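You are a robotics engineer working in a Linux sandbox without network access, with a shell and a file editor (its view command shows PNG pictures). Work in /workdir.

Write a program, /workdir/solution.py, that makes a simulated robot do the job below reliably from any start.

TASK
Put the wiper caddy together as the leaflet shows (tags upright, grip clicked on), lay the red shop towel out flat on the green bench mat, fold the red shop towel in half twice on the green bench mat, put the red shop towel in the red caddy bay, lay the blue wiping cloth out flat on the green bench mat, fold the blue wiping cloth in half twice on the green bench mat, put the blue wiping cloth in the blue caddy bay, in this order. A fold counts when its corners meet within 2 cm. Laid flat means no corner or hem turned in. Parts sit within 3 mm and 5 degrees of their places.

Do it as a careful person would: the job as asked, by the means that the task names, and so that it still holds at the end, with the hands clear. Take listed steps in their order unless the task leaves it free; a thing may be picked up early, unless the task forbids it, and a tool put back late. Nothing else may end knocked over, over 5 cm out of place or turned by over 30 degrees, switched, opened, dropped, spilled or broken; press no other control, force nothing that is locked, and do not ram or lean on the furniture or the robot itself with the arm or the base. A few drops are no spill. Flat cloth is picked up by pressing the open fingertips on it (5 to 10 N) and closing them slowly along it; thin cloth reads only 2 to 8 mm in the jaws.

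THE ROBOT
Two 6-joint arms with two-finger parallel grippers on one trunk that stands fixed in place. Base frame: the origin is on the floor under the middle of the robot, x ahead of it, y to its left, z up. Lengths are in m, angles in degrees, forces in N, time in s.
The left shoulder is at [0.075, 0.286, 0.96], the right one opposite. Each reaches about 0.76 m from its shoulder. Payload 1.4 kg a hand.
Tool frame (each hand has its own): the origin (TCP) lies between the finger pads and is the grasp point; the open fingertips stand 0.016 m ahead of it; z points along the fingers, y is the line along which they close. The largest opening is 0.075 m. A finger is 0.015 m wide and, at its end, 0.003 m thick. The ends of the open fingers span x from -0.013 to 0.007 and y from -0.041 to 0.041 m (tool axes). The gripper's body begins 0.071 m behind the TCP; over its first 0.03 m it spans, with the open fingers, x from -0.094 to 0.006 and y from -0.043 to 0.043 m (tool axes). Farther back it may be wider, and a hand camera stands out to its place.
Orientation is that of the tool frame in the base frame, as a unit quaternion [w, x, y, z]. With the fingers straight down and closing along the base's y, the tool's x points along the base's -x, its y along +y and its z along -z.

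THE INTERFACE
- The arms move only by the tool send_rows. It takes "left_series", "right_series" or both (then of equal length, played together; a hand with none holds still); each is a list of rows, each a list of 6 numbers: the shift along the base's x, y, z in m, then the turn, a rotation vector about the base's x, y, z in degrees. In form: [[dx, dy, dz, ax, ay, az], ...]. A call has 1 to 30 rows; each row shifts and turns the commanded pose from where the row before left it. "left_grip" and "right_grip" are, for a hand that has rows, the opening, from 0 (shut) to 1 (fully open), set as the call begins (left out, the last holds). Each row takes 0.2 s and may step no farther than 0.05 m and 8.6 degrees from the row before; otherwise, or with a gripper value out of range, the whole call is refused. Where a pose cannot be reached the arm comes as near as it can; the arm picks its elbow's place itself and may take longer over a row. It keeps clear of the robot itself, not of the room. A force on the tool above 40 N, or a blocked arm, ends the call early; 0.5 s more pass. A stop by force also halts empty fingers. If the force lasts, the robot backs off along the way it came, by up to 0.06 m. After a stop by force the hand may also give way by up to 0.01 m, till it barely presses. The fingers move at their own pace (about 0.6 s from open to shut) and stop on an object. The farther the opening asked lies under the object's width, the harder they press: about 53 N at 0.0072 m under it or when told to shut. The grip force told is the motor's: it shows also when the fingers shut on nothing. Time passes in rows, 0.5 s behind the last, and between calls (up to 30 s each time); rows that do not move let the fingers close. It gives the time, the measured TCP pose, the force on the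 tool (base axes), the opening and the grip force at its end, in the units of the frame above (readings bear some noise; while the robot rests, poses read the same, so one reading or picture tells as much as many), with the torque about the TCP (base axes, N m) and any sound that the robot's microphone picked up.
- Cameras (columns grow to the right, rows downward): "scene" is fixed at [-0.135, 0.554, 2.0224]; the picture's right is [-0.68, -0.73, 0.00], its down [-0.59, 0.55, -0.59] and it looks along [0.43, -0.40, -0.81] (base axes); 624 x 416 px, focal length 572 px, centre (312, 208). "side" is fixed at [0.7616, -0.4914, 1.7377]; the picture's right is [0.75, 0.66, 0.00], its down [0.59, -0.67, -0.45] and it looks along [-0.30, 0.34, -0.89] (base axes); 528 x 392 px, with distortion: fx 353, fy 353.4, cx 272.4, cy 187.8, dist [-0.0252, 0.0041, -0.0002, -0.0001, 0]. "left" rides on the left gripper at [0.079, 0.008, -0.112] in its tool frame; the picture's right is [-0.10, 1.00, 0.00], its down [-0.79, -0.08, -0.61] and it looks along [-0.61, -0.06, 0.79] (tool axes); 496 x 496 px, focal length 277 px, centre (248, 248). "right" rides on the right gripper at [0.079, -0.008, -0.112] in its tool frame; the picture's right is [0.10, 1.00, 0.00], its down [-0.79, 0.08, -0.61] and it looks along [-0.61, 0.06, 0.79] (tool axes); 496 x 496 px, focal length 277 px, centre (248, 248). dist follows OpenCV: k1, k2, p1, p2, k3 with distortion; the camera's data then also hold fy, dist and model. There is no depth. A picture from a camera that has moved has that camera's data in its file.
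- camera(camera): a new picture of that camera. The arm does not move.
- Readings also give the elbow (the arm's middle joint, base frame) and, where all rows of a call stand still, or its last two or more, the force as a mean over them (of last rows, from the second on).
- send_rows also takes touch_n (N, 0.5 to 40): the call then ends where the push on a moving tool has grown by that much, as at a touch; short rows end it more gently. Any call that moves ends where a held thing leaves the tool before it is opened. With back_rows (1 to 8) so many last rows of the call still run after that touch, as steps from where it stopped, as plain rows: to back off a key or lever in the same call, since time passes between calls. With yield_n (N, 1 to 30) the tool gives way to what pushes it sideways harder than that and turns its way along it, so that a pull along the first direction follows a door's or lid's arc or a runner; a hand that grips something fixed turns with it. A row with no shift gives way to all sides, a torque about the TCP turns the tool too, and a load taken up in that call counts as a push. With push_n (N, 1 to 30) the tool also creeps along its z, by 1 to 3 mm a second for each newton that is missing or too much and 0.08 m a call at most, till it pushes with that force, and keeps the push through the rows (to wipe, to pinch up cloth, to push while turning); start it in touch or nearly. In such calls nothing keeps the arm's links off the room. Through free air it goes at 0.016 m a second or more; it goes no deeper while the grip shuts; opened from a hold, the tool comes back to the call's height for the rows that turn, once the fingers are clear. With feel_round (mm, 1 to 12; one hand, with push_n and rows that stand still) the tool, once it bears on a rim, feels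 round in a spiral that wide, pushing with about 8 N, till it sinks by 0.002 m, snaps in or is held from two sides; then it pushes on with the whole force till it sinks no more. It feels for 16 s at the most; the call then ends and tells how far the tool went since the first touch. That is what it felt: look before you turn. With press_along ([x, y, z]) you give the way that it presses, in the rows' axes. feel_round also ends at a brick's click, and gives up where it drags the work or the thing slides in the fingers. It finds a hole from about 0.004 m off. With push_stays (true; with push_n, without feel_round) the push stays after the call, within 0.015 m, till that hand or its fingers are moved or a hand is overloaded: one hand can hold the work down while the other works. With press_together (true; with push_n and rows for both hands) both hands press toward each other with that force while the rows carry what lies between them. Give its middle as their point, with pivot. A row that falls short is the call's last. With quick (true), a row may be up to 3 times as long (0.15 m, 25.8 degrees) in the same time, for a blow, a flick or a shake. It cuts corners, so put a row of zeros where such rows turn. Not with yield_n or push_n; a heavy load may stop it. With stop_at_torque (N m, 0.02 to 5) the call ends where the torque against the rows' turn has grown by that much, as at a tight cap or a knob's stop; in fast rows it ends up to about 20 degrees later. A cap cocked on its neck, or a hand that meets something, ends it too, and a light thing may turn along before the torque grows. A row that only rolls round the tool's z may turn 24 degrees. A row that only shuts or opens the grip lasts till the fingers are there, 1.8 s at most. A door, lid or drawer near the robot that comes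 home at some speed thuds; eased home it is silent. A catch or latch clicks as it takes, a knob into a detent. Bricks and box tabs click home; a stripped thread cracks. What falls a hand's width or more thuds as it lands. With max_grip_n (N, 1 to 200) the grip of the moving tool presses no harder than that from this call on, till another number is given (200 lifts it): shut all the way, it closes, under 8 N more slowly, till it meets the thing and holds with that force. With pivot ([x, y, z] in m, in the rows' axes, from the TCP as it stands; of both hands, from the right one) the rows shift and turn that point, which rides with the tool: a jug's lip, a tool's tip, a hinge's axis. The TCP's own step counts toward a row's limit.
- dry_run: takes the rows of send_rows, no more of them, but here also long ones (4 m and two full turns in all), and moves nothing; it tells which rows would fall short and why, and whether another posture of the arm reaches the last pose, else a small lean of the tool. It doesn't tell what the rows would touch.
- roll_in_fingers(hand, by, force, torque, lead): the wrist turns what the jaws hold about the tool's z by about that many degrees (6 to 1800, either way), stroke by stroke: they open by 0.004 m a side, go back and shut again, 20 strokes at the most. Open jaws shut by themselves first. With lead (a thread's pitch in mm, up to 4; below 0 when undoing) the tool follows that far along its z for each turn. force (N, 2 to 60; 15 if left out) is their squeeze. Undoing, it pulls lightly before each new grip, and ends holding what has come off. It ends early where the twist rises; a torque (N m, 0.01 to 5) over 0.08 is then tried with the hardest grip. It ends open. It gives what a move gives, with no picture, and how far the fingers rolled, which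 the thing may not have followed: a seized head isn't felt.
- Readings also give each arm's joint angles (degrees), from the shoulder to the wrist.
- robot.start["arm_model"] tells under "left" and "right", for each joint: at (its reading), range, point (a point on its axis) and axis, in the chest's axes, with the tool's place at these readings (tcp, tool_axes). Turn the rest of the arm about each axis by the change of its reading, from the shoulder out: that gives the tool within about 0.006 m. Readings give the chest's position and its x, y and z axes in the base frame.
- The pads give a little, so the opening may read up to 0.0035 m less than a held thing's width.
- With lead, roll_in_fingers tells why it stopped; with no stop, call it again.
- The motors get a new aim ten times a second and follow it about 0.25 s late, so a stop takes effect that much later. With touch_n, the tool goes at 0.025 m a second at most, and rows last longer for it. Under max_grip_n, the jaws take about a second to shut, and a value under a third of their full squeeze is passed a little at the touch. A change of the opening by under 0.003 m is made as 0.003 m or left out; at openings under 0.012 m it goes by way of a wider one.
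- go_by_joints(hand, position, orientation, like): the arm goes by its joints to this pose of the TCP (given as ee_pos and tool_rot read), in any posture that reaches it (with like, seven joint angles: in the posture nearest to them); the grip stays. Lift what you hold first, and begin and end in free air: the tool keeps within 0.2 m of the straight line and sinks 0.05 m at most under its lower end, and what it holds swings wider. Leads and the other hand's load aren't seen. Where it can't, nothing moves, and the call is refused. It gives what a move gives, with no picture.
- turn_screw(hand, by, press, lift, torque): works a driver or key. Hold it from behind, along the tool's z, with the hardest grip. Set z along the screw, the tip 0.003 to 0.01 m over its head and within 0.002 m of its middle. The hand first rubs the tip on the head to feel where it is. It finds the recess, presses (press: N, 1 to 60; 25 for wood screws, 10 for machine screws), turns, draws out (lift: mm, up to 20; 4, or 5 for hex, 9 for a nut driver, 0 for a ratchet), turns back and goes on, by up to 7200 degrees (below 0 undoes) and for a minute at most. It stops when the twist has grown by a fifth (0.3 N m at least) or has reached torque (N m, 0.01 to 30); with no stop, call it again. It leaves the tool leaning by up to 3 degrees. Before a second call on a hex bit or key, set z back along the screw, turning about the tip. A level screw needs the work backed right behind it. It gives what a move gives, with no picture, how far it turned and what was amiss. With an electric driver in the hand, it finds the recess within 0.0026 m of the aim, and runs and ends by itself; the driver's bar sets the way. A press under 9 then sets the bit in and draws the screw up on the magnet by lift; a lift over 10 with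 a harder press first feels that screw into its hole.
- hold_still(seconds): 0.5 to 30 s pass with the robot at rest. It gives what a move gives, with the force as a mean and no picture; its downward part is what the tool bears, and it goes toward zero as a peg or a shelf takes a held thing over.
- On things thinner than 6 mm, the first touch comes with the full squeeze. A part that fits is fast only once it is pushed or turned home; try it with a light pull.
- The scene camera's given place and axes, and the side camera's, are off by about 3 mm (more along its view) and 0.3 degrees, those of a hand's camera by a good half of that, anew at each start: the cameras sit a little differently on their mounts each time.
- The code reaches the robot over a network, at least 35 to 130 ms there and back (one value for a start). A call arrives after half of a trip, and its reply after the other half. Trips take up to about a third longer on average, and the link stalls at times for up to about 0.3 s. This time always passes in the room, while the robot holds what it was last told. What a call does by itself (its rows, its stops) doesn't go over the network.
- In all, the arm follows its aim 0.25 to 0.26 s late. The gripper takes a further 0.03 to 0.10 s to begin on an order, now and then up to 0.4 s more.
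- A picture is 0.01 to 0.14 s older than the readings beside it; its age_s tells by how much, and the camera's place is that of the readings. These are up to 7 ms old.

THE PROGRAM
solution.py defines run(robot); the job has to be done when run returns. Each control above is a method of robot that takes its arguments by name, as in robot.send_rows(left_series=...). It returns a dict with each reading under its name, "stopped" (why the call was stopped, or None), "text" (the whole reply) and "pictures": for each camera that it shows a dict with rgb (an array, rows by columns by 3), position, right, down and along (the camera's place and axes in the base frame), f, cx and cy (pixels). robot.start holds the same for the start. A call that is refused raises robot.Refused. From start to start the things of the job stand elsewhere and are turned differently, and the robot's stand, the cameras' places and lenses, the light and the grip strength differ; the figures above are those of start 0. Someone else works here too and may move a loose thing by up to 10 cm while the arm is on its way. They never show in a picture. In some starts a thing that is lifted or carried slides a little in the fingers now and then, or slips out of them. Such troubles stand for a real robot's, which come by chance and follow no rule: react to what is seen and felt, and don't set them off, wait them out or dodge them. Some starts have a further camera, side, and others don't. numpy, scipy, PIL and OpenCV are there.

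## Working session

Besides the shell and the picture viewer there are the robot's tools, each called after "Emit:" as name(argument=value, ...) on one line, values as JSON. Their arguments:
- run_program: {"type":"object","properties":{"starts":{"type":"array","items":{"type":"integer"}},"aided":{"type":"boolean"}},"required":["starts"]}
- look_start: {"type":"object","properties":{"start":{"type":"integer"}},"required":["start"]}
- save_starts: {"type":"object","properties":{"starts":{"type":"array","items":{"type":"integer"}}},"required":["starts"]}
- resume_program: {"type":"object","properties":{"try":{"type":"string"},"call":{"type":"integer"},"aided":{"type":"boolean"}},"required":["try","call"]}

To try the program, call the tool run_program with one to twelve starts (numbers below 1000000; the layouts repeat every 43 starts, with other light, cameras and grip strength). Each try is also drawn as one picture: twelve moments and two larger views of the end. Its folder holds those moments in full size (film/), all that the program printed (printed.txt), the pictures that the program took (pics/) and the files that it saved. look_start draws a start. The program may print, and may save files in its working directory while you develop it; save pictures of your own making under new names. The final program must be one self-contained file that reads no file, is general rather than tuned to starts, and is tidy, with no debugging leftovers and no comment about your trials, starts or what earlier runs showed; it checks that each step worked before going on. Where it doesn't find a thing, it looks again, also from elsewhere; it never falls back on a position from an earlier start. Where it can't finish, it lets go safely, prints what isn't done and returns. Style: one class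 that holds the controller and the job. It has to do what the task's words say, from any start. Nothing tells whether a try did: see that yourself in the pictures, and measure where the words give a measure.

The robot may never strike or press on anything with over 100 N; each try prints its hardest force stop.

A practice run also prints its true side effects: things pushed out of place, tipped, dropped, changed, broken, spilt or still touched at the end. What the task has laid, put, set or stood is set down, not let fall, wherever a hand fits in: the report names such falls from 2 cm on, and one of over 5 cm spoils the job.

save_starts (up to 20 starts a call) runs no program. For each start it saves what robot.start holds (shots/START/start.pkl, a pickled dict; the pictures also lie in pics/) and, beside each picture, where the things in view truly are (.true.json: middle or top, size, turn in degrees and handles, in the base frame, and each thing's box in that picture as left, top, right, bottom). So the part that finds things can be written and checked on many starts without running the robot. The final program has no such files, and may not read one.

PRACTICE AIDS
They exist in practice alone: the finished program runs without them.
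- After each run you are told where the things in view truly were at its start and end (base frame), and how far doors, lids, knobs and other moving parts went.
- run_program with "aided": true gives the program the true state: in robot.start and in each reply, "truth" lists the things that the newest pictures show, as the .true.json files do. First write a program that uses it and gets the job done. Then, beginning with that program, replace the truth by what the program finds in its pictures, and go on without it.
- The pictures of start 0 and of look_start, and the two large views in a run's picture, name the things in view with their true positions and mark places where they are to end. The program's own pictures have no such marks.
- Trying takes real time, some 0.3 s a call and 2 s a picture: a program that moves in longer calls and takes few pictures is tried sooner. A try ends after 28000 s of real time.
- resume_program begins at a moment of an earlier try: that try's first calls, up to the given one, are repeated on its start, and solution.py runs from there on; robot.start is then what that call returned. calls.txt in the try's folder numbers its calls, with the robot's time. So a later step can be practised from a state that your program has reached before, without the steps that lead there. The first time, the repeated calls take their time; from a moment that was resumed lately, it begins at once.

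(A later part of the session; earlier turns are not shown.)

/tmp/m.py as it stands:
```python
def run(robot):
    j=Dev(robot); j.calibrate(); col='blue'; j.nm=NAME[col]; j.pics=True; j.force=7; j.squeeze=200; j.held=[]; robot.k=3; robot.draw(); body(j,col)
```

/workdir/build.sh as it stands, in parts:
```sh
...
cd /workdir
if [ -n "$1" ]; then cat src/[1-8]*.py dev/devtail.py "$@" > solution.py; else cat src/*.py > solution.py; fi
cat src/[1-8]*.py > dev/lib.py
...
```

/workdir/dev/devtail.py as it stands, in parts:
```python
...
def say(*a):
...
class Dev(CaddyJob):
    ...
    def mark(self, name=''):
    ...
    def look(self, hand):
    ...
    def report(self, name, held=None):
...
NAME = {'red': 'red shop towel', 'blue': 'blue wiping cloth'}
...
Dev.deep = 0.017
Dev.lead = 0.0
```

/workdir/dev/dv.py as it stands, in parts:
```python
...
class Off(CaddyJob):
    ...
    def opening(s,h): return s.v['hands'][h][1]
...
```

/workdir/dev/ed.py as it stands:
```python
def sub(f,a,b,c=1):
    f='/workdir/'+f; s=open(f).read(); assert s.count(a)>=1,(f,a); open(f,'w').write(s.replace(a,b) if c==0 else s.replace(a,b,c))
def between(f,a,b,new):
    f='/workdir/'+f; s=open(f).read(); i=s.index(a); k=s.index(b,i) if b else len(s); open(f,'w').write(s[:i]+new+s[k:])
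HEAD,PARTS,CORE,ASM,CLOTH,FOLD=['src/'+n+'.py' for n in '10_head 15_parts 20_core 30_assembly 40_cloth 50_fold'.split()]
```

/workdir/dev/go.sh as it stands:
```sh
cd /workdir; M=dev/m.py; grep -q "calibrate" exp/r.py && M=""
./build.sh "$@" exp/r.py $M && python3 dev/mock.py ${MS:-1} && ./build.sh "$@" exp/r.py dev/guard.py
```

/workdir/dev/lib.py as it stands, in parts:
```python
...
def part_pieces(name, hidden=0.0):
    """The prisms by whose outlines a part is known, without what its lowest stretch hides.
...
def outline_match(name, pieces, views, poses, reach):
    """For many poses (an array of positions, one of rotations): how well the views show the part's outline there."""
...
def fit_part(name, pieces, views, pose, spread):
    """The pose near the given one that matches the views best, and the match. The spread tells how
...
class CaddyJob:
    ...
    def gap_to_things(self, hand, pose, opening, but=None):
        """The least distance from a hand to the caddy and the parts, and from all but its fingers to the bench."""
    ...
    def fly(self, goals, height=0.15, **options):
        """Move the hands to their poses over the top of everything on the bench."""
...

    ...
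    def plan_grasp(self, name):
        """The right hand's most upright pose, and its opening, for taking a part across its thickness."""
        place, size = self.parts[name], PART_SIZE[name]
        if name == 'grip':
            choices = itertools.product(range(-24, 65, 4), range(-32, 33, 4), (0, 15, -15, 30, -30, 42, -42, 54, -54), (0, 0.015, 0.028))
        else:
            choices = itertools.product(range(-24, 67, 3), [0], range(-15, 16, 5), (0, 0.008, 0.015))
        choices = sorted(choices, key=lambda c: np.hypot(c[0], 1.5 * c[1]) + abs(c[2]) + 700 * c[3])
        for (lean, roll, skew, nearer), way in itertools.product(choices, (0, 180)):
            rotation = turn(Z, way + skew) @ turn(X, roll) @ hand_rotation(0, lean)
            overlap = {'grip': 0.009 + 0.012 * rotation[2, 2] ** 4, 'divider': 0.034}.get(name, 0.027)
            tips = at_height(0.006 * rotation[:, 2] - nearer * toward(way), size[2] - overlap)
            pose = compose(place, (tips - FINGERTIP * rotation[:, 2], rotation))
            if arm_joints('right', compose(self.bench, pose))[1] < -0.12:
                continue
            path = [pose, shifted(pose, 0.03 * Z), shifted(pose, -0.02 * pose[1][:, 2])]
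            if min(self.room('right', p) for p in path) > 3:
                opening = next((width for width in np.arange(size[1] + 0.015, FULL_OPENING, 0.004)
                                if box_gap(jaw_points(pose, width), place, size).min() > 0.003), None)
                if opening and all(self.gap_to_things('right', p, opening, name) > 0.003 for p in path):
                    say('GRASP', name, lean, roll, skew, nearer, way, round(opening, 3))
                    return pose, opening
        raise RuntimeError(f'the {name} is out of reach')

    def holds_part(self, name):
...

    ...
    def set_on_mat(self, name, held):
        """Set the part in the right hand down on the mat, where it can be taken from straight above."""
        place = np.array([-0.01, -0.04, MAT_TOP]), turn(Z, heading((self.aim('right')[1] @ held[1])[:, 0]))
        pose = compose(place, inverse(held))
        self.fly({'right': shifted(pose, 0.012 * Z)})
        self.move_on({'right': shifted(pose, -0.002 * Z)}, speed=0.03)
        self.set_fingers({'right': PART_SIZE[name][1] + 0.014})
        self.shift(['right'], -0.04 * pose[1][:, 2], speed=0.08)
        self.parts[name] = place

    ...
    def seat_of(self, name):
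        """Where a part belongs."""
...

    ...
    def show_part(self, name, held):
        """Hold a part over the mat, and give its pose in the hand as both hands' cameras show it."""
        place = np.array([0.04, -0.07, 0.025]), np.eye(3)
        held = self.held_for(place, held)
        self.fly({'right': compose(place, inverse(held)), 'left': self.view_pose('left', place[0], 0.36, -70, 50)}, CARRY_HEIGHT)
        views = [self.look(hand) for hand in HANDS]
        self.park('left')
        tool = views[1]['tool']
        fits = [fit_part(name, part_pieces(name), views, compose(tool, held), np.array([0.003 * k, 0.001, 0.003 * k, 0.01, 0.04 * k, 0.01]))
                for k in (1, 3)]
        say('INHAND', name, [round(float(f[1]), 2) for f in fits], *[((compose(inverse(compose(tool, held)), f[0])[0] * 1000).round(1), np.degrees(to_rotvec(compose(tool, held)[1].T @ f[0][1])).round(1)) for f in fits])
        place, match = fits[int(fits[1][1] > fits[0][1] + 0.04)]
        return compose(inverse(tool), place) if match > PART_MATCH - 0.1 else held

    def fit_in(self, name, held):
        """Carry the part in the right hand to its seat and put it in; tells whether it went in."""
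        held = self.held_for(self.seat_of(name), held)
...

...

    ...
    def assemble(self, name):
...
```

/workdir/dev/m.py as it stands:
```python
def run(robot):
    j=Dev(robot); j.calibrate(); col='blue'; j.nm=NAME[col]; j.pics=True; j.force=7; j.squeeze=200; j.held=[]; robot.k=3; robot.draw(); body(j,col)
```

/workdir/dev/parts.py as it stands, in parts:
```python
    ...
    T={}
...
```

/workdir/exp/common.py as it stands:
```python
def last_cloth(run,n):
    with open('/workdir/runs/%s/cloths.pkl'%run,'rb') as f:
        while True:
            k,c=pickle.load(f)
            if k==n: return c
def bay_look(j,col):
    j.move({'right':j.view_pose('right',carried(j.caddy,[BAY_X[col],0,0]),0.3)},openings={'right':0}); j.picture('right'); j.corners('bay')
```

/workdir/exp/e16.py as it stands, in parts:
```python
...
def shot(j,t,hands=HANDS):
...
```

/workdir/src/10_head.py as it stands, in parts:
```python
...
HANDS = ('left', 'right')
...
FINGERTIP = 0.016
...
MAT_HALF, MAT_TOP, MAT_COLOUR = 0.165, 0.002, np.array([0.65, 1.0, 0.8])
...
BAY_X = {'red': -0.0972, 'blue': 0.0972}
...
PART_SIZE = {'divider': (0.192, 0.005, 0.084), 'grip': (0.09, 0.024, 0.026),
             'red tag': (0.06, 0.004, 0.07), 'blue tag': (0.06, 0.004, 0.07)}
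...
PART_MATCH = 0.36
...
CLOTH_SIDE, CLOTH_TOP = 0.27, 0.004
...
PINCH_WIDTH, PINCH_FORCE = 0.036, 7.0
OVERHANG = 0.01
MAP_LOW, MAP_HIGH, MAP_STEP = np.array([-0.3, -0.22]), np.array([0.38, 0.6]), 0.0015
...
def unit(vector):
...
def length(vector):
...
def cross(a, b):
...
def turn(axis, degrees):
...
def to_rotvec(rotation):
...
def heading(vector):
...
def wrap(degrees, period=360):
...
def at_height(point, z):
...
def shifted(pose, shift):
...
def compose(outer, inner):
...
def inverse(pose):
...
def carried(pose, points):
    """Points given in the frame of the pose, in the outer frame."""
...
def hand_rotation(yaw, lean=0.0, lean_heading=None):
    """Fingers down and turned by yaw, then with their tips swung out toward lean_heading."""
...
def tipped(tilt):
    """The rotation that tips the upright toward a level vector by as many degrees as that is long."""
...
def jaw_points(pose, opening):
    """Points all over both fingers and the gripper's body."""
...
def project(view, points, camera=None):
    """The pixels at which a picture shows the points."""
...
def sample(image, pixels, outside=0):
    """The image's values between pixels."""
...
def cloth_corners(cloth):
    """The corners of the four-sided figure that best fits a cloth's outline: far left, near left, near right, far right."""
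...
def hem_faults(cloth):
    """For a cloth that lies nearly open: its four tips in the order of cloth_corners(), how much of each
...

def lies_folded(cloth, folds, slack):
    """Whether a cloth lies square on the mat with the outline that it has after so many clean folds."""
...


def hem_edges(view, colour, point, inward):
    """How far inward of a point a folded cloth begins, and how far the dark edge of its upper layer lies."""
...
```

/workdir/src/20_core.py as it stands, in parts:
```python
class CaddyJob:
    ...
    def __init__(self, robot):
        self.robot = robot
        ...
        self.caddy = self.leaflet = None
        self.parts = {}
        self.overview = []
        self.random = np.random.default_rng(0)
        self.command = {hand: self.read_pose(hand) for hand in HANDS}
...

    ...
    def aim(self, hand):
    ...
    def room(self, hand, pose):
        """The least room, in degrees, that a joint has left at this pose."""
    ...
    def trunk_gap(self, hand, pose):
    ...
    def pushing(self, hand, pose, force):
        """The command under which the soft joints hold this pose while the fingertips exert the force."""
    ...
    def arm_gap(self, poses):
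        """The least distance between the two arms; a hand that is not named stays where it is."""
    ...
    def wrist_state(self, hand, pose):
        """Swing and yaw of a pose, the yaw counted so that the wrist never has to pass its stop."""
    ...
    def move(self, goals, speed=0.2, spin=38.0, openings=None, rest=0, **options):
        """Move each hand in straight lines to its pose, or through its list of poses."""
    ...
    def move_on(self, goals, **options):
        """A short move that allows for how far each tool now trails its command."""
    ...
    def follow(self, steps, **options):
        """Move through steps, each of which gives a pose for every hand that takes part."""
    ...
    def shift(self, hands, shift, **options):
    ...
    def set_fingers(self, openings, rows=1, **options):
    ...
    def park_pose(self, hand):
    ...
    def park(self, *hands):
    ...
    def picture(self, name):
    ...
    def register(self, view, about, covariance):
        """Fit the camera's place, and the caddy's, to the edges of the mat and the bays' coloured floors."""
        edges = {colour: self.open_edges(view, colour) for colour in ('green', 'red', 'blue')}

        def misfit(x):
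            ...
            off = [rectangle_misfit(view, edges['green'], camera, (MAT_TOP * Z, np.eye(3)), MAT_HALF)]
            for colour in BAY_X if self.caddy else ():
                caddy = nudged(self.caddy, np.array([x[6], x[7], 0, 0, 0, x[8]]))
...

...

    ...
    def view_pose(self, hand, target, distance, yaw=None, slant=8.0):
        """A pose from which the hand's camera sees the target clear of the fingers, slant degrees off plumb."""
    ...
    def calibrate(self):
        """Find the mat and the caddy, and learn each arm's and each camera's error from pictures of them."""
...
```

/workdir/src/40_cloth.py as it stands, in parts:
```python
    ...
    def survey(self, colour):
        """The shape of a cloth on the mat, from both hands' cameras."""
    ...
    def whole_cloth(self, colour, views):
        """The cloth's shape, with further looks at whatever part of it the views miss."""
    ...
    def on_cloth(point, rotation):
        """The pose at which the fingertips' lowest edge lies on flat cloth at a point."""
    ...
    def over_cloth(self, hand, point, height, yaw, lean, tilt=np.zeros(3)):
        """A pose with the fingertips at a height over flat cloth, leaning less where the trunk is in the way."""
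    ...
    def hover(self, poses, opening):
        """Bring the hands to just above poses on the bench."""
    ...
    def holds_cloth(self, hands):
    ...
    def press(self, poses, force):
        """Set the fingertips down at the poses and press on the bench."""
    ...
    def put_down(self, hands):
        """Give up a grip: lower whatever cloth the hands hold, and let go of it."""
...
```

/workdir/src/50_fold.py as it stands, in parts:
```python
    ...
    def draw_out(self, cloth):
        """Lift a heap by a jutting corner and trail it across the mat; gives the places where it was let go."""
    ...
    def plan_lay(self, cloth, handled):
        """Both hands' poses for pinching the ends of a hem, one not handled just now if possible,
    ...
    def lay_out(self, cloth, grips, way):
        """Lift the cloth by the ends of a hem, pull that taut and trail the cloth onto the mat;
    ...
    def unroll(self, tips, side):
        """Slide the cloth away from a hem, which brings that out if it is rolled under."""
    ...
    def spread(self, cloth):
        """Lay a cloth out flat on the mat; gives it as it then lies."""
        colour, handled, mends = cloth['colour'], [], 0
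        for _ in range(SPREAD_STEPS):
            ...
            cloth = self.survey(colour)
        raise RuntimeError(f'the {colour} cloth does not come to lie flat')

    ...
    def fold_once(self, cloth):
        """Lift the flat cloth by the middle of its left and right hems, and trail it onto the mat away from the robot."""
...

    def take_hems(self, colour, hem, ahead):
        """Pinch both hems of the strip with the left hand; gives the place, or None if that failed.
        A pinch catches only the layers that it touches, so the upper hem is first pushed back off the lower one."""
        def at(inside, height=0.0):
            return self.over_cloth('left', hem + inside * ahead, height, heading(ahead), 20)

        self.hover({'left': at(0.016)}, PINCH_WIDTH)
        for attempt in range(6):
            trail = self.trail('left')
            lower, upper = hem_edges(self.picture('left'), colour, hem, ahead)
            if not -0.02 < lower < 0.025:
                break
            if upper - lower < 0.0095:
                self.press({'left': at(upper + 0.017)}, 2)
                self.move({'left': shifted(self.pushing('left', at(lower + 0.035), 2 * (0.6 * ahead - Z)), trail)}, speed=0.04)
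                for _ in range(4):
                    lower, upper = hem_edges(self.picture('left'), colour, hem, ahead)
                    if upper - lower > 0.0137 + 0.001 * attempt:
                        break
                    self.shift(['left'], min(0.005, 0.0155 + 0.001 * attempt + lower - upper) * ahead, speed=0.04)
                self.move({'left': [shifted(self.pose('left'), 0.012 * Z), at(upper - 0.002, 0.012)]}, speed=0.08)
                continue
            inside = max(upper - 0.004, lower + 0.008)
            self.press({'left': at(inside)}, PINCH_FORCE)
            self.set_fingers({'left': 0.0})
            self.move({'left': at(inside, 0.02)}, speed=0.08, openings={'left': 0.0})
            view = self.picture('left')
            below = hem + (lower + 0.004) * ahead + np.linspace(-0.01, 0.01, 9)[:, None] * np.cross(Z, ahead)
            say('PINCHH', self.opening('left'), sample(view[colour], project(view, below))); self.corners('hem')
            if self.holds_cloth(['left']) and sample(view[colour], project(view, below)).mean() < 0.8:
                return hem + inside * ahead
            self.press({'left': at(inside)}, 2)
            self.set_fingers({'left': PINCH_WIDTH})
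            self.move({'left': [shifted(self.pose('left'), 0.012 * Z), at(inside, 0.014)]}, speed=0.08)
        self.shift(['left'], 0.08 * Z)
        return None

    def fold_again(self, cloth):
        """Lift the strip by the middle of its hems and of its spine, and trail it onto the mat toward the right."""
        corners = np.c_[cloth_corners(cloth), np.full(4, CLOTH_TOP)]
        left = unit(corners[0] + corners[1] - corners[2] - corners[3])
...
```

```bash
cd /workdir/dev; cat > /tmp/e1.py <<'E'
from ed import *
between(FOLD,"    def take_hems(",None,'''    def take_hems(self, colour, hem, ahead):
        """Pinch the hems of the strip with the right hand; gives the place, or None if that failed.
        A pinch catches only the layers that it touches, so the upper hem is first pushed back off the lower one."""
        def at(inside, height=0.0):
            return self.over_cloth('right', hem + inside * ahead, height, heading(ahead), 20)

        self.hover({'right': at(0.016)}, PINCH_WIDTH)
        for attempt in range(7):
            trail, wanted = self.trail('right'), self.wanted + 0.001 * attempt
            lower, upper = hem_edges(self.picture('right'), colour, hem, ahead)
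            if not -0.02 < lower < 0.02:
                break
            if upper - lower < 0.008:
                self.press({'right': at(upper + 0.017)}, 1.5)
                self.move({'right': shifted(self.pushing('right', at(lower + 0.017 + wanted), 1.5 * (0.6 * ahead - Z)), trail)}, speed=0.04)
                for _ in range(5):
                    before = lower
                    lower, upper = hem_edges(self.picture('right'), colour, hem, ahead)
                    if upper - lower > wanted - 0.001 or lower > before + 0.003:
                        break
                    self.shift(['right'], min(0.005, wanted + 0.001 + lower - upper) * ahead, speed=0.04)
                self.move({'right': [shifted(self.pose('right'), 0.012 * Z), at(upper - 0.002, 0.012)]}, speed=0.08)
                continue
            inside = max(upper - 0.003, lower + 0.01)
            self.press({'right': at(inside)}, PINCH_FORCE)
            say('PINCH at', round(((self.pose('right')[0] - at(lower)[0]) @ ahead) * 1000, 1), self.wrist_state('right', self.pose('right')).round(1))
            self.set_fingers({'right': 0.0})
            self.move({'right': at(inside, 0.02)}, speed=0.08, openings={'right': 0.0})
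            view = self.picture('right')
            below = hem + (lower + 0.004) * ahead + np.linspace(-0.01, 0.01, 9)[:, None] * np.cross(Z, ahead)
            say('PINCHH', self.opening('right'), sample(view[colour], project(view, below))); self.corners('hem')
            if self.holds_cloth(['right']) and sample(view[colour], project(view, below)).mean() < 0.8:
                return hem + inside * ahead
            self.press({'right': at(inside)}, 2)
            self.set_fingers({'right': PINCH_WIDTH})
            self.move({'right': [shifted(self.pose('right'), 0.012 * Z), at(inside, 0.014)]}, speed=0.08)
        self.shift(['right'], 0.08 * Z)
        return None

    def fold_again(self, cloth):
        """Lift the strip by the middle of its hems and of its spine, and trail it onto the mat toward the right."""
        corners = np.c_[cloth_corners(cloth), np.full(4, CLOTH_TOP)]
        left = unit(corners[0] + corners[1] - corners[2] - corners[3])
        ahead, yaw = np.cross(left, Z), heading(left) - 90
        stances = self.stances('left', [(0, yaw, [corners[::3].mean(0) - 0.028 * ahead])], PINCH_WIDTH)
        if not stances:
            return False
        far = stances[0][1][0]
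        self.park('left')
        hem = self.take_hems(cloth['colour'], corners[1:3].mean(0), ahead)
        if hem is None:
            return False
        turns = sorted(itertools.product(range(0, 61, 5), range(0, 46, 5), range(-30, 31, 15)),
                       key=lambda choice: np.hypot(choice[0], choice[1] - 20) + 0.7 * abs(choice[2]))
        aside = (shifted(self.on_cloth(hem, tipped(-tilt * left) @ hand_rotation(yaw + skew, lean)), 0.005 * Z)
                 for tilt, lean, skew in turns)
        aside = next((pose for pose in aside if self.room('right', pose) > 2 and self.arm_gap({'right': pose, 'left': far}) > 0.014
                      and self.trunk_gap('right', pose) > 0.025 and self.gap_to_things('right', pose, 0) > 0.008), None)
        if aside is None:
            say('PINCH no room')
            return self.put_down(['right'])
        self.move({'right': [shifted(self.aim('right'), -0.01 * Z), aside],
                   'left': [shifted(far, 0.03 * ahead + 0.15 * left + 0.15 * Z), shifted(far, 0.015 * ahead + 0.05 * left + 0.03 * Z)]},
                  openings={'left': PINCH_WIDTH + 0.002})
        self.move({'left': shifted(far, 0.016 * Z)}, speed=0.1)
        for attempt in range(3):
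            self.press({'left': far}, PINCH_FORCE + 1)
            self.set_fingers({'left': 0.0})
            if self.holds_cloth(['left']):
                break
            self.move({'left': shifted(far, 0.02 * Z)}, speed=0.1)
            self.move({'left': shifted(far, 0.016 * Z)}, openings={'left': PINCH_WIDTH + 0.008}, rest=1)
        say('PINCHS', self.opening('left'), self.wrist_state('right', aside).round(), self.wrist_state('left', far).round(), self.wrist_state('left', self.pose('left')).round()); self.shot('spine', ['left'])
        if not self.holds_cloth(HANDS):
            return self.put_down(HANDS)
        width, middle = length(self.tips('right') - self.tips('left')), (self.tips('right') + self.tips('left')) / 2
        hanging, end = (CLOTH_SIDE - PINCH_WIDTH) / 2, 0.02

        def step(along, height, tilt, stretch=0.012):
            return {'right': self.over_cloth('right', (middle[0] - (width + stretch) / 2, end - along), height, 0, 20, -tilt * Y),
                    'left': self.over_cloth('left', (middle[0] + (width + stretch) / 2, end - along), height, 0, 2, (45 - tilt) * Y)}

        held = self.follow([step(end - middle[1], 0.03, 30), step(end - middle[1], 0.11, 30), step(-hanging - 0.05, hanging + 0.02, 30)],
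                           speed=0.1, openings=dict.fromkeys(HANDS, 0.0))
        self.shot('up2', ['right'])
        if not (held and self.follow([step(-hanging - 0.045, hanging + 0.006, 30), step(0.015 - hanging, hanging - 0.02, 35),
                                      step(-0.03, 0.03, 55), step(0, 0.008, 55)], speed=0.1)):
            return self.put_down(HANDS)
        say('PINCH down', [self.wrist_state(h, self.pose(h)).round()[3:] for h in HANDS], self.arm_gap({}), self.gap_to_things('right', self.pose('right'), 0.02))
        held = self.holds_cloth(HANDS)
        self.follow([step(0, 0.011, 55, 0)], openings=dict.fromkeys(HANDS, 0.02), rest=1)
        self.follow([step(0.025, 0.025, 55, 0), step(0.025, 0.1, 40, 0)], speed=0.1)
        return held

    def scoop(self, cloth):
        """Slide a finger of the right hand under the spine of the folded cloth and grip all its layers."""
        corners = np.c_[cloth_corners(cloth), np.full(4, MAT_TOP)]
        left = unit(corners[0] + corners[1] - corners[2] - corners[3])
        spine = corners[2:].mean(0) - SCOOP_ASIDE * np.cross(left, Z)

        def blade(inside, height, tilt, opening=0.05):
            rotation = tipped(-tilt * left) @ hand_rotation(heading(left) - 90)
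            return spine + inside * left + height * Z + rotation @ [0, opening / 2 + 0.003, -FINGERTIP - 0.002], rotation

        tilt = next((tilt for tilt in range(66, 44, -3) if self.room('right', blade(-0.007, 0, tilt)) > 2
                     and self.gap_to_things('right', blade(-0.007, 0, tilt), 0.05) > 0.004), None)
        if tilt is None:
            return False
        self.park('left')
        self.move({'right': [blade(-0.007, 0.09, tilt), blade(-0.007, 0.008, tilt)]}, openings={'right': 0.05}, max_grip_n=200)
        trail = self.trail('right')
        self.move({'right': shifted(blade(-0.007, -0.003, tilt), trail)}, speed=0.03)
        off = self.pose('right')[0] - blade(-0.007, 0, tilt)[0]
        say('PINCH scoop', tilt, trail, off); self.shot('scoop', ['right'])
        trail[2] += off[2]
        self.move({'right': [shifted(blade(inside, height, tilt), trail) for inside, height in ((-0.004, 0.0015), (self.deep, 0.003))]}, speed=0.06)
        self.shot('in', ['right'])
        self.move({'right': shifted(blade(self.deep, 0.014, tilt - 8), trail)}, speed=0.06)
        self.move({'right': shifted(blade(self.deep + 0.002, 0.026, tilt - 16, 0.0), trail)}, speed=0.05, openings={'right': 0.0}, rest=1)
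        say('PINCHE', self.opening('right')); self.shot('shut', ['right'])
        return self.holds_cloth(['right']) or self.put_down(['right'])

    def stow(self, cloth):
        """Carry the folded cloth by its spine, and trail it over the wall into its bay."""
        def step(y, height, tilt):
            point = carried(self.caddy, [BAY_X[cloth['colour']] - SCOOP_ASIDE, y, 0])
            return {'right': self.over_cloth('right', point, height, heading(self.caddy[1][:, 0]), 6, -tilt * self.caddy[1][:, 1])}

        if not self.scoop(cloth):
            return False
        held = self.follow([step(0.28, 0.07, 40), step(0.19, 0.13, 35), step(0.11, 0.14, 35)], speed=0.12)
        self.shot('over', ['right', 'scene'])
        held = held and self.follow([step(0.06, 0.115, 40), step(0.015, 0.075, 40)], speed=0.08)
        self.shot('rim', ['right', 'scene'])
        held = held and self.follow([step(-0.015, 0.04, 38), step(-0.04, 0.022, 33)], speed=0.06) and self.holds_cloth(['right'])
        self.shot('down', ['right', 'scene'])
        self.set_fingers({'right': 0.017})
        self.move({'right': [shifted(self.aim('right'), rise * Z - 0.012 * self.caddy[1][:, 1]) for rise in (0.022, 0.14)]}, speed=0.1)
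        return held
''')
between(FOLD,"        colour, handled, mends = cloth['colour'], [], 0","        raise RuntimeError(f'the {colour} cloth does not",'''        colour, handled, mends, held = cloth['colour'], [], 0, np.zeros(4)
        for _ in range(SPREAD_STEPS):
            tips, blunt, short, dent = hem_faults(cloth)
            if lies_flat(cloth):
                return cloth
            if mends == 0:
                plan = [[self.stretch, self.unroll, self.stretch, self.stretch], [self.unroll, self.stretch, self.stretch]][self.random.integers(2)]
                self.back = (0.045, 0.06)[self.random.integers(2)]
            if not mends or plan[mends - 1] != self.unroll:
                side = (short + dent + 0.5 * (np.roll(short, 1) + np.roll(short, -1) + blunt + np.roll(blunt, -1)) + held).argmax()
            mend = plan[mends] if mends < len(plan) and (mends or cloth['area'] > 0.058 and blunt.max() < 0.018) else None
            if abs(cloth['middle']).max() > MAT_HALF:
                handled, mends = self.draw_out(cloth), 0
            elif mend and (say('ACT', mend.__name__[0].upper(), side, *[self.back] * (mend == self.unroll)) or mend(tips, side)):
                mends += 1
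            else:
                lay = self.plan_lay(cloth, handled)
                say('ACT lay', lay and int(lay[1]))
                handled, mends = self.lay_out(cloth, *lay) if lay else self.draw_out(cloth), 0
                held = 0.012 * (np.arange(4) == (lay and 2 + lay[1]))
            cloth = self.survey(colour)
''')
sub(HEAD,"OVERHANG = 0.01","OVERHANG, SCOOP_ASIDE = 0.01, 0.015\nSPREAD_STEPS = 45")
sub(HEAD,"def lies_folded(",'''def lies_flat(cloth):
    """Whether a cloth lies on the mat, square to the robot, with no corner or hem turned in."""
    tips, blunt, short, dent = hem_faults(cloth)
    return (blunt.max() < 0.007 and abs(short).max() < 0.01 and dent.max() < 0.008 and abs(tips).max() < MAT_HALF + 0.003
            and abs(wrap(heading(tips[0] - tips[1]), 90)) < 12)


def lies_folded(''')
# assembly
sub(ASM,"""itertools.product(range(-24, 65, 4), range(-32, 33, 4), (0, 15, -15, 30, -30, 42, -42, 54, -54), (0, 0.015, 0.028))""",
"""itertools.product(range(-24, 65, 4), range(-32, 33, 4), (0, 15, -15, 30, -30, 42, -42, 54, -54),
                                        (0, 0.015, 0.028), (0.021, 0.016, 0.01))""")
sub(ASM,"range(-15, 16, 5), (0, 0.008, 0.015))","range(-15, 16, 5), (0, 0.008, 0.015), (0.48 * size[2], 0.027))")
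sub(ASM,"+ 700 * c[3])","+ 700 * c[3] - 2500 * c[4])")
sub(ASM,"for (lean, roll, skew, nearer), way in","for (lean, roll, skew, nearer, overlap), way in")
sub(ASM,"""            overlap = {'grip': 0.009 + 0.012 * rotation[2, 2] ** 4, 'divider': 0.034}.get(name, 0.027)
""","")
sub(ASM,"if opening and all(self.gap_to_things('right', p, opening, name) > 0.003 for p in path):","if (opening and jaw_points(pose, opening)[:, 2].min() > 0.003\n                        and all(self.gap_to_things('right', p, opening, name) > 0.003 for p in path)):")
sub(ASM,"say('GRASP', name, lean, roll, skew, nearer, way,","say('GRASP', name, lean, roll, skew, nearer, overlap, way,")
sub(ASM,"""        self.fly({'right': shifted(pose, 0.012 * Z)})
        self.move_on({'right': shifted(pose, -0.002 * Z)}, speed=0.03)
        self.set_fingers({'right': PART_SIZE[name][1] + 0.014})
        self.shift(['right'], -0.04 * pose[1][:, 2], speed=0.08)
""","""        if self.fly({'right': shifted(pose, 0.012 * Z)}) or self.holds_part(name):
            self.move_on({'right': shifted(pose, -0.002 * Z)}, speed=0.03)
            self.set_fingers({'right': PART_SIZE[name][1] + 0.014})
            self.shift(['right'], -0.04 * pose[1][:, 2], speed=0.08)
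""")
between(ASM,"        fits = [fit_part(name, part_pieces(name), views, compose(tool, held)","    def fit_in(",'''        slides = [compose(tool, compose((np.array([x, 0, z]), turn(Y, angle)), held)) for angle in range(-75, 76, 5)
                  for x in np.arange(-0.018, 0.019, 0.003) for z in np.arange(-0.012, 0.031, 0.003)]
        slid = slides[outline_match(name, part_pieces(name), views, [np.array(values) for values in zip(*slides)], 3.0).argmax()]
        fits = [fit_part(name, part_pieces(name), views, pose, np.array([0.003, 0.001, 0.003, 0.01, 0.04, 0.01]))
                for pose in (compose(tool, held), slid)]
        say('INHAND', name, [round(float(f[1]), 2) for f in fits], *[((compose(inverse(compose(tool, held)), f[0])[0] * 1000).round(1), np.degrees(to_rotvec(compose(tool, held)[1].T @ f[0][1])).round(1)) for f in fits])
        place, match = fits[int(fits[1][1] > fits[0][1] + 0.04)]
        return compose(inverse(tool), place) if match > PART_MATCH - 0.1 else held

''')
E
PYTHONPATH=. python3 /tmp/e1.py; grep -l "plan_grasp" *.py; cat t17.py 2>/dev/null | head -30; cat dv.py
```

```text
lib.py
t19.py
from dv import *
def cast(rgb):
    green=cv2.morphologyEx(colour_masks(rgb)['green'],cv2.MORPH_OPEN,disc(6))
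    ring=rgb[cv2.dilate(green,disc(8))>cv2.dilate(green,disc(4))].astype(float)
    ring=ring[(ring.min(1)>60)&(ring.max(1)<1.7*ring.min(1))]
    return (np.median(ring/ring[:,1:2],0),np.median(rgb[green>0],0),np.median(ring,0)) if len(ring)>200 else None
for run in ['016_start%d'%s for s in range(12)]+['015_start%d'%s for s in range(12,24)]:
    V=views(run,False); C={}
    for n,v in V.items():
        if n>110: break
        c=cast(cv2.imread('/workdir/runs/%s/im/%04d_%s.png'%(run,n,v['name']))[...,::-1])
        if c is not None: C.setdefault(v['name'],[]).append(np.r_[c[0][[0,2]],(c[1]/c[1][1]/c[0])[[0,2]],c[2][1]/100])
    print(run,*['%s %s sd%s'%(k[:2],np.median(c,0).round(2),np.std(c,0)[:2].round(2)) for k,c in sorted(C.items()) if k!='side'])
import sys,pickle,cv2,numpy as np
sys.path.insert(0,'/workdir/dev'); sys.path.insert(0,'/workdir/tools')
from lib import *
from mont import montage
from logbot import load
np.set_printoptions(precision=4,suppress=True,linewidth=200)
def views(run,pics=True):
    out={}
    with open('/workdir/runs/%s/views.pkl'%run,'rb') as f:
        while True:
            try: v=pickle.load(f)
            except Exception: break
            out[v['n']]=v
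    for v in out.values(): v['run']=run; v['gain']=next((u['gain'] for u in out.values() if u['name']==v['name'] and u.get('gain') is not None),1)
    if pics:
        for v in out.values(): fill(v)
    return out
def fill(v):
    rgb=cv2.imread('/workdir/runs/%s/im/%04d_%s.png'%(v['run'],v['n'],v['name']))[...,::-1]
    v['image']=rgb.astype(np.float32)*v.get('gain',1); v.update(colour_masks(v['image'])); return v
def bgr(im): return np.ascontiguousarray(np.clip(im,0,255).astype(np.uint8)[...,::-1])
def label(i,t,y=12):
    cv2.putText(i,t,(3,y),0,0.42,(0,0,0),3);cv2.putText(i,t,(3,y),0,0.42,(0,255,255),1); return i
class Off(CaddyJob):
    def __init__(s,v):
        s.bench=v['bench']; s.caddy=v['caddy']; s.v=v
        s.play={h:np.zeros(6) for h in HANDS}; s.error={h:np.zeros(len(ERROR_SPREAD)) for h in HANDS}
    def pose(s,h): return s.v['hands'][h][0]
    def opening(s,h): return s.v['hands'][h][1]
_fill=fill
def fill(v):
    _fill(v); j=Off(v); name=v['name']
    balls=[b for h in HANDS if h!=name for b in zip(*j.balls(h,j.pose(h)))]
    v['clear']=1-hidden_pixels(v,j.opening(name) if name in HANDS else 0,balls); return v
def true(v,name,key='centre'): return np.array(v['truth'][name][key])-np.array(v['truth']['green bench mat']['top'])+MAT_TOP*Z
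NAME = {'red': 'red shop towel', 'blue': 'blue wiping cloth'}
```

```bash
cd /workdir; cat src/[1-8]*.py > dev/lib.py; cd dev; cat t19.py | head -40; cat > t30.py <<'E'
from dv import *
import lib
lib.say=lambda *a: None
for mat in ((0.425,0),(0.425,-0.05),(0.375,-0.05),(0.375,-0.15)):
    j=Off({'bench':(np.array([*mat,0.74]),np.eye(3)),'caddy':(np.array([0.04,-0.305,0]),np.eye(3))}); j.leaflet=(np.array([0.25,0,0.0]), turn(Y,30))
    j.parts={n:j.seat_of(n) for n in PART_SIZE}
    for col in BAY_X:
        o=[]
        for y,h,t,op in ((0.28,.07,40,0),(.19,.13,35,0),(.11,.14,35,0),(.06,.115,40,0),(.015,.075,40,0),(-.015,.04,38,0),(-.04,.022,33,0.017),(-.052,.044,33,.017)):
            p=j.over_cloth('right',carried(j.caddy,[BAY_X[col]-SCOOP_ASIDE,y,0]),h,0,6,-t*Y)
            o.append('%3.0f/%2.0f/%s'%(j.gap_to_things('right',p,op)*1000,j.room('right',p),j.wrist_state('right',p)[[3,4,6]].round().astype(int)))
        print(mat,col,*o)
    o=[]
    for al,h,t in ((0,.03,30),(-.167,.137,30),(-.1,.1,35),(-.03,.03,55),(0,.008,55),(.025,.025,55)):
        m=np.clip(0.455-mat[0],-.02,.12)-0.068
        P={'right':j.over_cloth('right',(m-.053,.02-al),h,0,20,-t*Y),'left':j.over_cloth('left',(m+.053,.02-al),h,0,2,(45-t)*Y)}
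        o.append('%3.0f/%3.0f %s %s'%(j.arm_gap(P)*1000,j.gap_to_things('right',P['right'],.02)*1000,*[j.wrist_state(h,P[h])[[3,4,6]].round().astype(int) for h in ('right','left')]))
    print('   fold2',*o)
E
python3 t30.py
```

```text
from dv import *
import lib,time
from parts import things
lib.say=lambda *a: print(*a[2:],end=' | ')
for s in map(int,sys.argv[1:]):
    T=things(s); m=np.array(T['green bench mat']['top'])-[0,0,0.002]
    j=Off({'bench':(m,np.eye(3)),'caddy':(np.array([0.04,-0.305,0]),np.eye(3))}); P={n:(at_height(np.array(T[k]['centre'])-m,PART_FOOT[n]),turn(Z,T[k]['yaw'])) for n,k in zip(PART_SIZE,('divider','carry grip','red tag','blue tag'))}
    pic=pickle.load(open('/workdir/shots/%d/start.pkl'%s,'rb'))['pictures']['scene']
    v=dict(image=pic['rgb'].astype(np.float32),clear=np.ones(pic['rgb'].shape[:2],np.uint8),camera=compose(inverse(j.bench),j.given_camera(pic)),focus=np.array([pic['f']]*2),centre=np.array([pic['cx'],pic['cy']]),lens=np.zeros(2))
    j.fly=j.move=lambda *a,**k:0; j.leaflet=search_leaflet([v]); j.parts=dict(P); print(s,j.leaflet[0][:2].round(2),end=': '); t=time.time()
    for n in P:
        try:
            if n in('grip','blue tag'): j.plan_grasp(n)
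        except RuntimeError as e: print(e,end=' | ')
        j.parts[n]=j.seat_of(n)
    print('%.1f'%(time.time()-t))Traceback (most recent call last):
  File "/workdir/dev/t30.py", line 11, in <module>
    o.append('%3.0f/%2.0f/%s'%(j.gap_to_things('right',p,op)*1000,j.room('right',p),j.wrist_state('right',p)[[3,4,6]].round().astype(int)))
                                                                                    ~~~~~~~~~~~~~~~~~~~~~~~~^^^^^^^^^
IndexError: index 4 is out of bounds for axis 0 with size 4
```

```bash
cd /workdir/dev; sed -i 's/\[\[3,4,6\]\]/[[0,1,3]]/g' t30.py; sed -i 's/self.wrist_state(h, self.pose(h)).round()\[3:\]/self.wrist_state(h, self.pose(h)).round()/' ../src/50_fold.py; python3 t30.py; nproc; seq 0 31 | xargs -P 4 -n 8 python3 t19.py | sort -n
```

```text
(0.425, 0) red  92/54/[40 -7 -2]  95/56/[35 -6 -2]  67/44/[35 -6 -2]  59/41/[40 -7 -2]  35/42/[40 -7 -2]  18/44/[38 -6 -2]   5/47/[33 -6 -2]  15/41/[33 -6 -2]
(0.425, 0) blue  88/15/[40 -7 -2]  95/10/[35 -6 -2]  67/ 7/[35 -6 -2]  59/ 5/[40 -7 -2]  58/ 7/[39 -8 -1]  36/ 3/[37 -8 -1]   5/ 9/[ 32 -10  -1]  16/ 3/[ 32 -10  -1]
   fold2  21/104 [ 29 -21  -5] [-15  -2   0]  21/164 [ 29 -21  -5] [-15  -2   0]  21/164 [ 33 -21  -6] [-10  -2   0]  21/ 74 [ 52 -23 -10] [10 -2  0]  21/ 49 [ 52 -23 -10] [10 -2  0]  24/ 42 [ 52 -23 -10] [ 7 -5  0]
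(0.425, -0.05) red  92/51/[40 -7 -2]  95/50/[35 -6 -2]  67/37/[35 -6 -2]  59/33/[40 -7 -2]  35/33/[40 -7 -2]  18/35/[38 -6 -2]   5/38/[33 -6 -2]  15/33/[33 -6 -2]
(0.425, -0.05) blue  88/20/[40 -7 -2]  95/10/[35 -6 -2]  67/ 7/[35 -8 -1]  58/ 5/[ 39 -10  -1]  53/ 4/[ 38 -11   0]  32/ 7/[ 35 -13   1]   6/ 7/[ 30 -13   1]  17/ 7/[ 29 -15   1]
   fold2  21/104 [ 29 -21  -5] [-15  -2   0]  21/164 [ 29 -21  -5] [-15  -2   0]  21/164 [ 33 -21  -6] [-10  -2   0]  24/ 74 [ 52 -23 -10] [ 8 -5  0]  22/ 49 [ 52 -23 -10] [ 5 -8  0]  22/ 42 [ 52 -23 -10] [  2 -11   1]
(0.375, -0.05) red  92/38/[40 -7 -2]  95/45/[35 -6 -2]  67/38/[35 -6 -2]  59/34/[40 -7 -2]  35/34/[40 -7 -2]  18/38/[38 -6 -2]   5/41/[33 -6 -2]  15/35/[33 -6 -2]
(0.375, -0.05) blue  88/48/[40 -7 -2]  95/33/[35 -6 -2]  67/22/[35 -6 -2]  59/17/[40 -7 -2]  60/15/[40 -7 -2]  36/15/[38 -6 -2]   5/15/[33 -6 -2]  15/10/[33 -6 -2]
   fold2  21/104 [ 29 -21  -5] [-15  -2   0]  21/164 [ 29 -21  -5] [-15  -2   0]  21/164 [ 33 -21  -6] [-10  -2   0]  24/ 74 [ 52 -23 -10] [ 8 -5  0]  22/ 48 [ 52 -23 -10] [ 5 -8  0]  22/ 40 [ 52 -23 -10] [  2 -11   1]
(0.375, -0.15) red  92/38/[40 -7 -2]  95/37/[35 -6 -2]  67/23/[35 -6 -2]  59/17/[40 -7 -2]  35/18/[40 -7 -2]  18/20/[38 -6 -2]   5/25/[33 -6 -2]  15/19/[33 -6 -2]
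(0.375, -0.15) blue  88/44/[40 -7 -2]  95/21/[35 -6 -2]  67/ 5/[35 -6 -2]  58/ 6/[ 38 -11   0]  53/ 5/[ 36 -12   1]  33/ 5/[ 33 -14   1]   9/ 5/[ 28 -14   1]  18/ 3/[ 27 -15   2]
   fold2  24/104 [ 29 -21  -5] [-19  -6   0]  21/164 [ 29 -21  -5] [-15  -2   0]  21/164 [ 33 -21  -6] [-10  -2   0]  21/ 74 [ 52 -23 -10] [ -4 -16   1]  22/ 48 [ 52 -23 -10] [ -8 -18   2]  23/ 40 [ 52 -23 -10] [-11 -20   2]
2
0 [0.23 0.04]: 48 4 -54 0.015 0.016 0 0.071 | 42 0 0 0 0.033600000000000005 0 0.019 | 38.4
1 [0.26 0.08]: 52 12 54 0 0.01 180 0.067 | 36 0 0 0 0.033600000000000005 0 0.019 | 10.4
2 [ 0.31 -0.13]: 44 -8 0 0 0.016 0 0.039 | 30 0 0 0 0.033600000000000005 0 0.019 | 1.8
3 [ 0.31 -0.06]: -4 28 0 0 0.01 180 0.043 | 63 0 -5 0 0.033600000000000005 0 0.019 | 2.7
4 [ 0.31 -0.09]: 0 -24 0 0 0.01 0 0.043 | 27 0 0 0 0.033600000000000005 0 0.019 | 2.8
5 [0.27 0.03]: 4 -20 0 0 0.01 180 0.039 | 42 0 0 0 0.033600000000000005 0 0.019 | 2.6
6 [ 0.29 -0.04]: -8 8 0 0 0.016 0 0.039 | 27 0 0 0 0.033600000000000005 0 0.019 | 0.3
7 [0.29 0.01]: 24 -8 0 0 0.016 0 0.039 | 48 0 0 0 0.033600000000000005 0 0.019 | 0.8
8 [0.3  0.01]: -4 0 15 0 0.021 180 0.051 | 24 0 0 0 0.033600000000000005 0 0.019 | 0.1
9 [ 0.3 -0. ]: 24 0 0 0 0.016 0 0.039 | 42 0 0 0 0.033600000000000005 0 0.019 | 1.2
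10 [ 0.3  -0.04]: 32 -8 0 0 0.016 180 0.039 | 33 0 0 0 0.033600000000000005 0 0.019 | 2.6
11 [ 0.25 -0.06]: 12 0 0 0 0.021 0 0.039 | 51 0 0 0 0.033600000000000005 0 0.019 | 1.2
12 [ 0.27 -0.02]: 12 0 0 0 0.021 180 0.039 | 36 0 0 0 0.033600000000000005 0 0.019 | 0.6
13 [ 0.32 -0.02]: 0 -20 0 0 0.01 0 0.039 | 60 0 -5 0 0.033600000000000005 0 0.019 | 5.6
14 [0.29 0.01]: -12 12 0 0 0.016 0 0.039 | 42 0 0 0 0.033600000000000005 0 0.019 | 1.4
15 [ 0.32 -0.11]: -12 16 0 0 0.016 0 0.039 | 36 0 0 0 0.033600000000000005 0 0.019 | 1.5
16 [0.29 0.09]: -16 12 0 0 0.016 0 0.039 | 54 0 0 0 0.033600000000000005 0 0.019 | 1.8
17 [ 0.28 -0.03]: 0 20 0 0 0.01 0 0.039 | 48 0 0 0 0.033600000000000005 0 0.019 | 5.6
18 [0.3  0.02]: -24 20 0 0 0.016 0 0.039 | 36 0 0 0 0.033600000000000005 0 0.019 | 2.6
19 [0.23 0.09]: 40 16 0 0 0.01 180 0.039 | 30 0 0 0 0.033600000000000005 0 0.019 | 8.9
20 [ 0.33 -0.04]: 32 -8 0 0 0.016 180 0.039 | 48 0 0 0 0.033600000000000005 0 0.019 | 2.1
21 [ 0.28 -0.11]: 0 24 0 0 0.01 180 0.043 | 6 0 0 0 0.033600000000000005 0 0.019 | 4.5
22 [ 0.27 -0.09]: 8 -8 0 0 0.016 0 0.039 | 36 0 0 0 0.033600000000000005 0 0.019 | 0.8
23 [ 0.29 -0.04]: 32 0 0 0 0.016 180 0.039 | 36 0 0 0 0.033600000000000005 0 0.019 | 1.0
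24 [ 0.33 -0.01]: 0 -24 0 0 0.01 0 0.043 | 54 0 0 0 0.033600000000000005 0 0.019 | 7.8
25 [ 0.31 -0.05]: 40 0 0 0 0.016 0 0.039 | 36 0 0 0 0.033600000000000005 0 0.019 | 2.5
26 [ 0.28 -0.03]: 32 24 0 0 0.01 180 0.043 | 33 0 0 0 0.033600000000000005 0 0.019 | 7.9
27 [ 0.31 -0.04]: -8 24 0 0 0.01 0 0.043 | 39 0 0 0 0.033600000000000005 0 0.019 | 5.0
28 [ 0.27 -0.07]: -4 24 0 0 0.01 180 0.043 | 33 0 0 0 0.033600000000000005 0 0.019 | 3.5
29 [ 0.31 -0.15]: 36 0 0 0 0.016 0 0.039 | 36 0 0 0 0.033600000000000005 0 0.019 | 1.9
30 [ 0.29 -0.11]: -4 20 0 0 0.01 0 0.039 | 12 0 0 0 0.033600000000000005 0 0.019 | 1.4
31 [0.31 0.01]: -12 28 0 0 0.01 0 0.043 | 54 0 0 0 0.033600000000000005 0 0.019 | 4.3
```

```bash
cd /workdir/dev; python3 - <<'E'
from ed import *
sub(CORE,"        self.parts = {}\n","        self.parts = {}\n        self.empty_bays = list(BAY_X)\n")
sub(CORE,"for colour in ('green', 'red', 'blue')}","for colour in ['green'] + self.empty_bays}")
sub(CORE,"for colour in BAY_X if self.caddy else ():","for colour in self.empty_bays if self.caddy else ():")
sub('dev/devtail.py',"Dev.lead = 0.0","Dev.wanted = 0.012; Dev.back = 0.055; Dev.empty_bays = ['red', 'blue']")
E
cd ..; cat > exp/r.py <<'E'
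def run(robot):
    j=Dev(robot); j.calibrate(); j.mark('cal'); mock='mock' in os.getcwd()
    s=int(os.getcwd().split('start')[-1]); col=('red','blue')[s%2]; j.nm=NAME[col]; j.random=np.random.default_rng(s)
    j.wanted=(0.011,0.013)[s//2%2]; say('VAR',col,j.wanted)
    for name in () if mock else PART_SIZE:
        try: say('DONE',name,j.assemble(name) is not None); j.report(name)
        except RuntimeError as e:
            say('ERR',e); j.report(name); j.mark('dropped')
            for t in ((0,-0.05,0),(0.04,-0.3,0),(0.1,-0.48,0),(0.25,-0.25,0)):
                j.fly({'right':j.view_pose('right',t,0.42)},openings={'right':0}); j.look('right')
            return
        j.mark(name)
    if mock: j.parts={n:j.seat_of(n) for n in PART_SIZE}
    j.fly({'right':j.park_pose('right')}); j.mark('end')
    body(j,col,430)
class Late(Exception): pass
def body(j,col,T):
    t0=j.reading['time']; survey=j.survey; mock='mock' in os.getcwd()
    def timed(c):
        r=survey(c)
        if j.reading['time']>t0+T-60 and not j.pics and not lies_flat(r): raise Late
        return r
    Dev.survey=lambda self,c: timed(c)
    cloth=j.whole_cloth(col,[])
    try:
        while True:
            j.pics=False; cloth=j.spread(cloth); folds=0; j.pics=True
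            for _ in range(5):
                say('ACT',('fold1','fold2','stow')[folds])
                if folds==2: close_up(j,cloth)
                if (j.fold_once,j.fold_again,j.stow)[folds](cloth) and folds==2: bay_look(j,col); return
                cloth=j.survey(col)
                folds=next((n for n in (folds+1,folds) if n<3 and lies_folded(cloth,n,(0.004,0.004,0.02)[n])),None)
                if folds is None: break
    except Late:
        if mock:
            j.unroll(hem_faults(cloth if cloth['area']>0.04 else survey(col))[0],1); cloth=survey(col); j.fold_once(cloth); j.fold_again(cloth); j.stow(cloth); close_up(j,cloth)
def close_up(j,cloth):
    p=at_height(cloth_corners(cloth)[1],0)
    j.park('right')
    for yaw,sl,d in ((-45,15,0.2),(-60,50,0.17)):
        j.move({'left':j.view_pose('left',p,d,yaw,sl)}); j.look('left')
E
bash dev/go.sh exp/common.py; python3 - <<'E'
import re
print([l.strip()[:60] for l in open('/tmp/mock/x_start1/dev.txt') if re.match('ACT|CRASH|NOW',l)])
E
grep -A1 "^STROKE {" /tmp/mock/x_start1/dev.txt | grep STROKE | tail -2
```

```text
ok sim 511 real 87
['ACT U 1 0.045', 'ACT S 1', 'ACT lay -1', 'NOWIPE', 'ACT S 1', 'ACT U 1 0.06', 'ACT S 1', 'ACT S 1', 'ACT lay 1', 'NOWIPE', 'ACT S 3', 'ACT U 3 0.045', 'ACT S 3', 'ACT S 3', 'ACT lay -1', 'NOWIPE', 'ACT U 1 0.06', 'ACT S 1', 'ACT S 1', 'ACT lay 1', 'NOWIPE', 'ACT S 3', 'ACT U 3 0.045', 'ACT S 3', 'ACT S 3', 'ACT lay -1', 'NOWIPE', 'ACT U 1 0.06', 'ACT S 1']
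STROKE {'left': [0.0, -0.0, 0.0, -36.0], 'right': [0.0, -0.0, 0.0, 21.0]} {'left': (array([-0.123,  0.121]), array([-0.1398,  0.1328])), 'right': (array([-0.1239, -0.1217]), array([-0.1409, -0.1332]))}
STROKE {'left': [-6.0, -8.0, 0.0, -37.0], 'right': [1.0, 10.0, -0.0, -8.0]} {'left': (array([-0.0822,  0.0842]), array([-0.0222,  0.084 ])), 'right': (array([-0.0828, -0.0852]), array([-0.0228, -0.0855]))}
```

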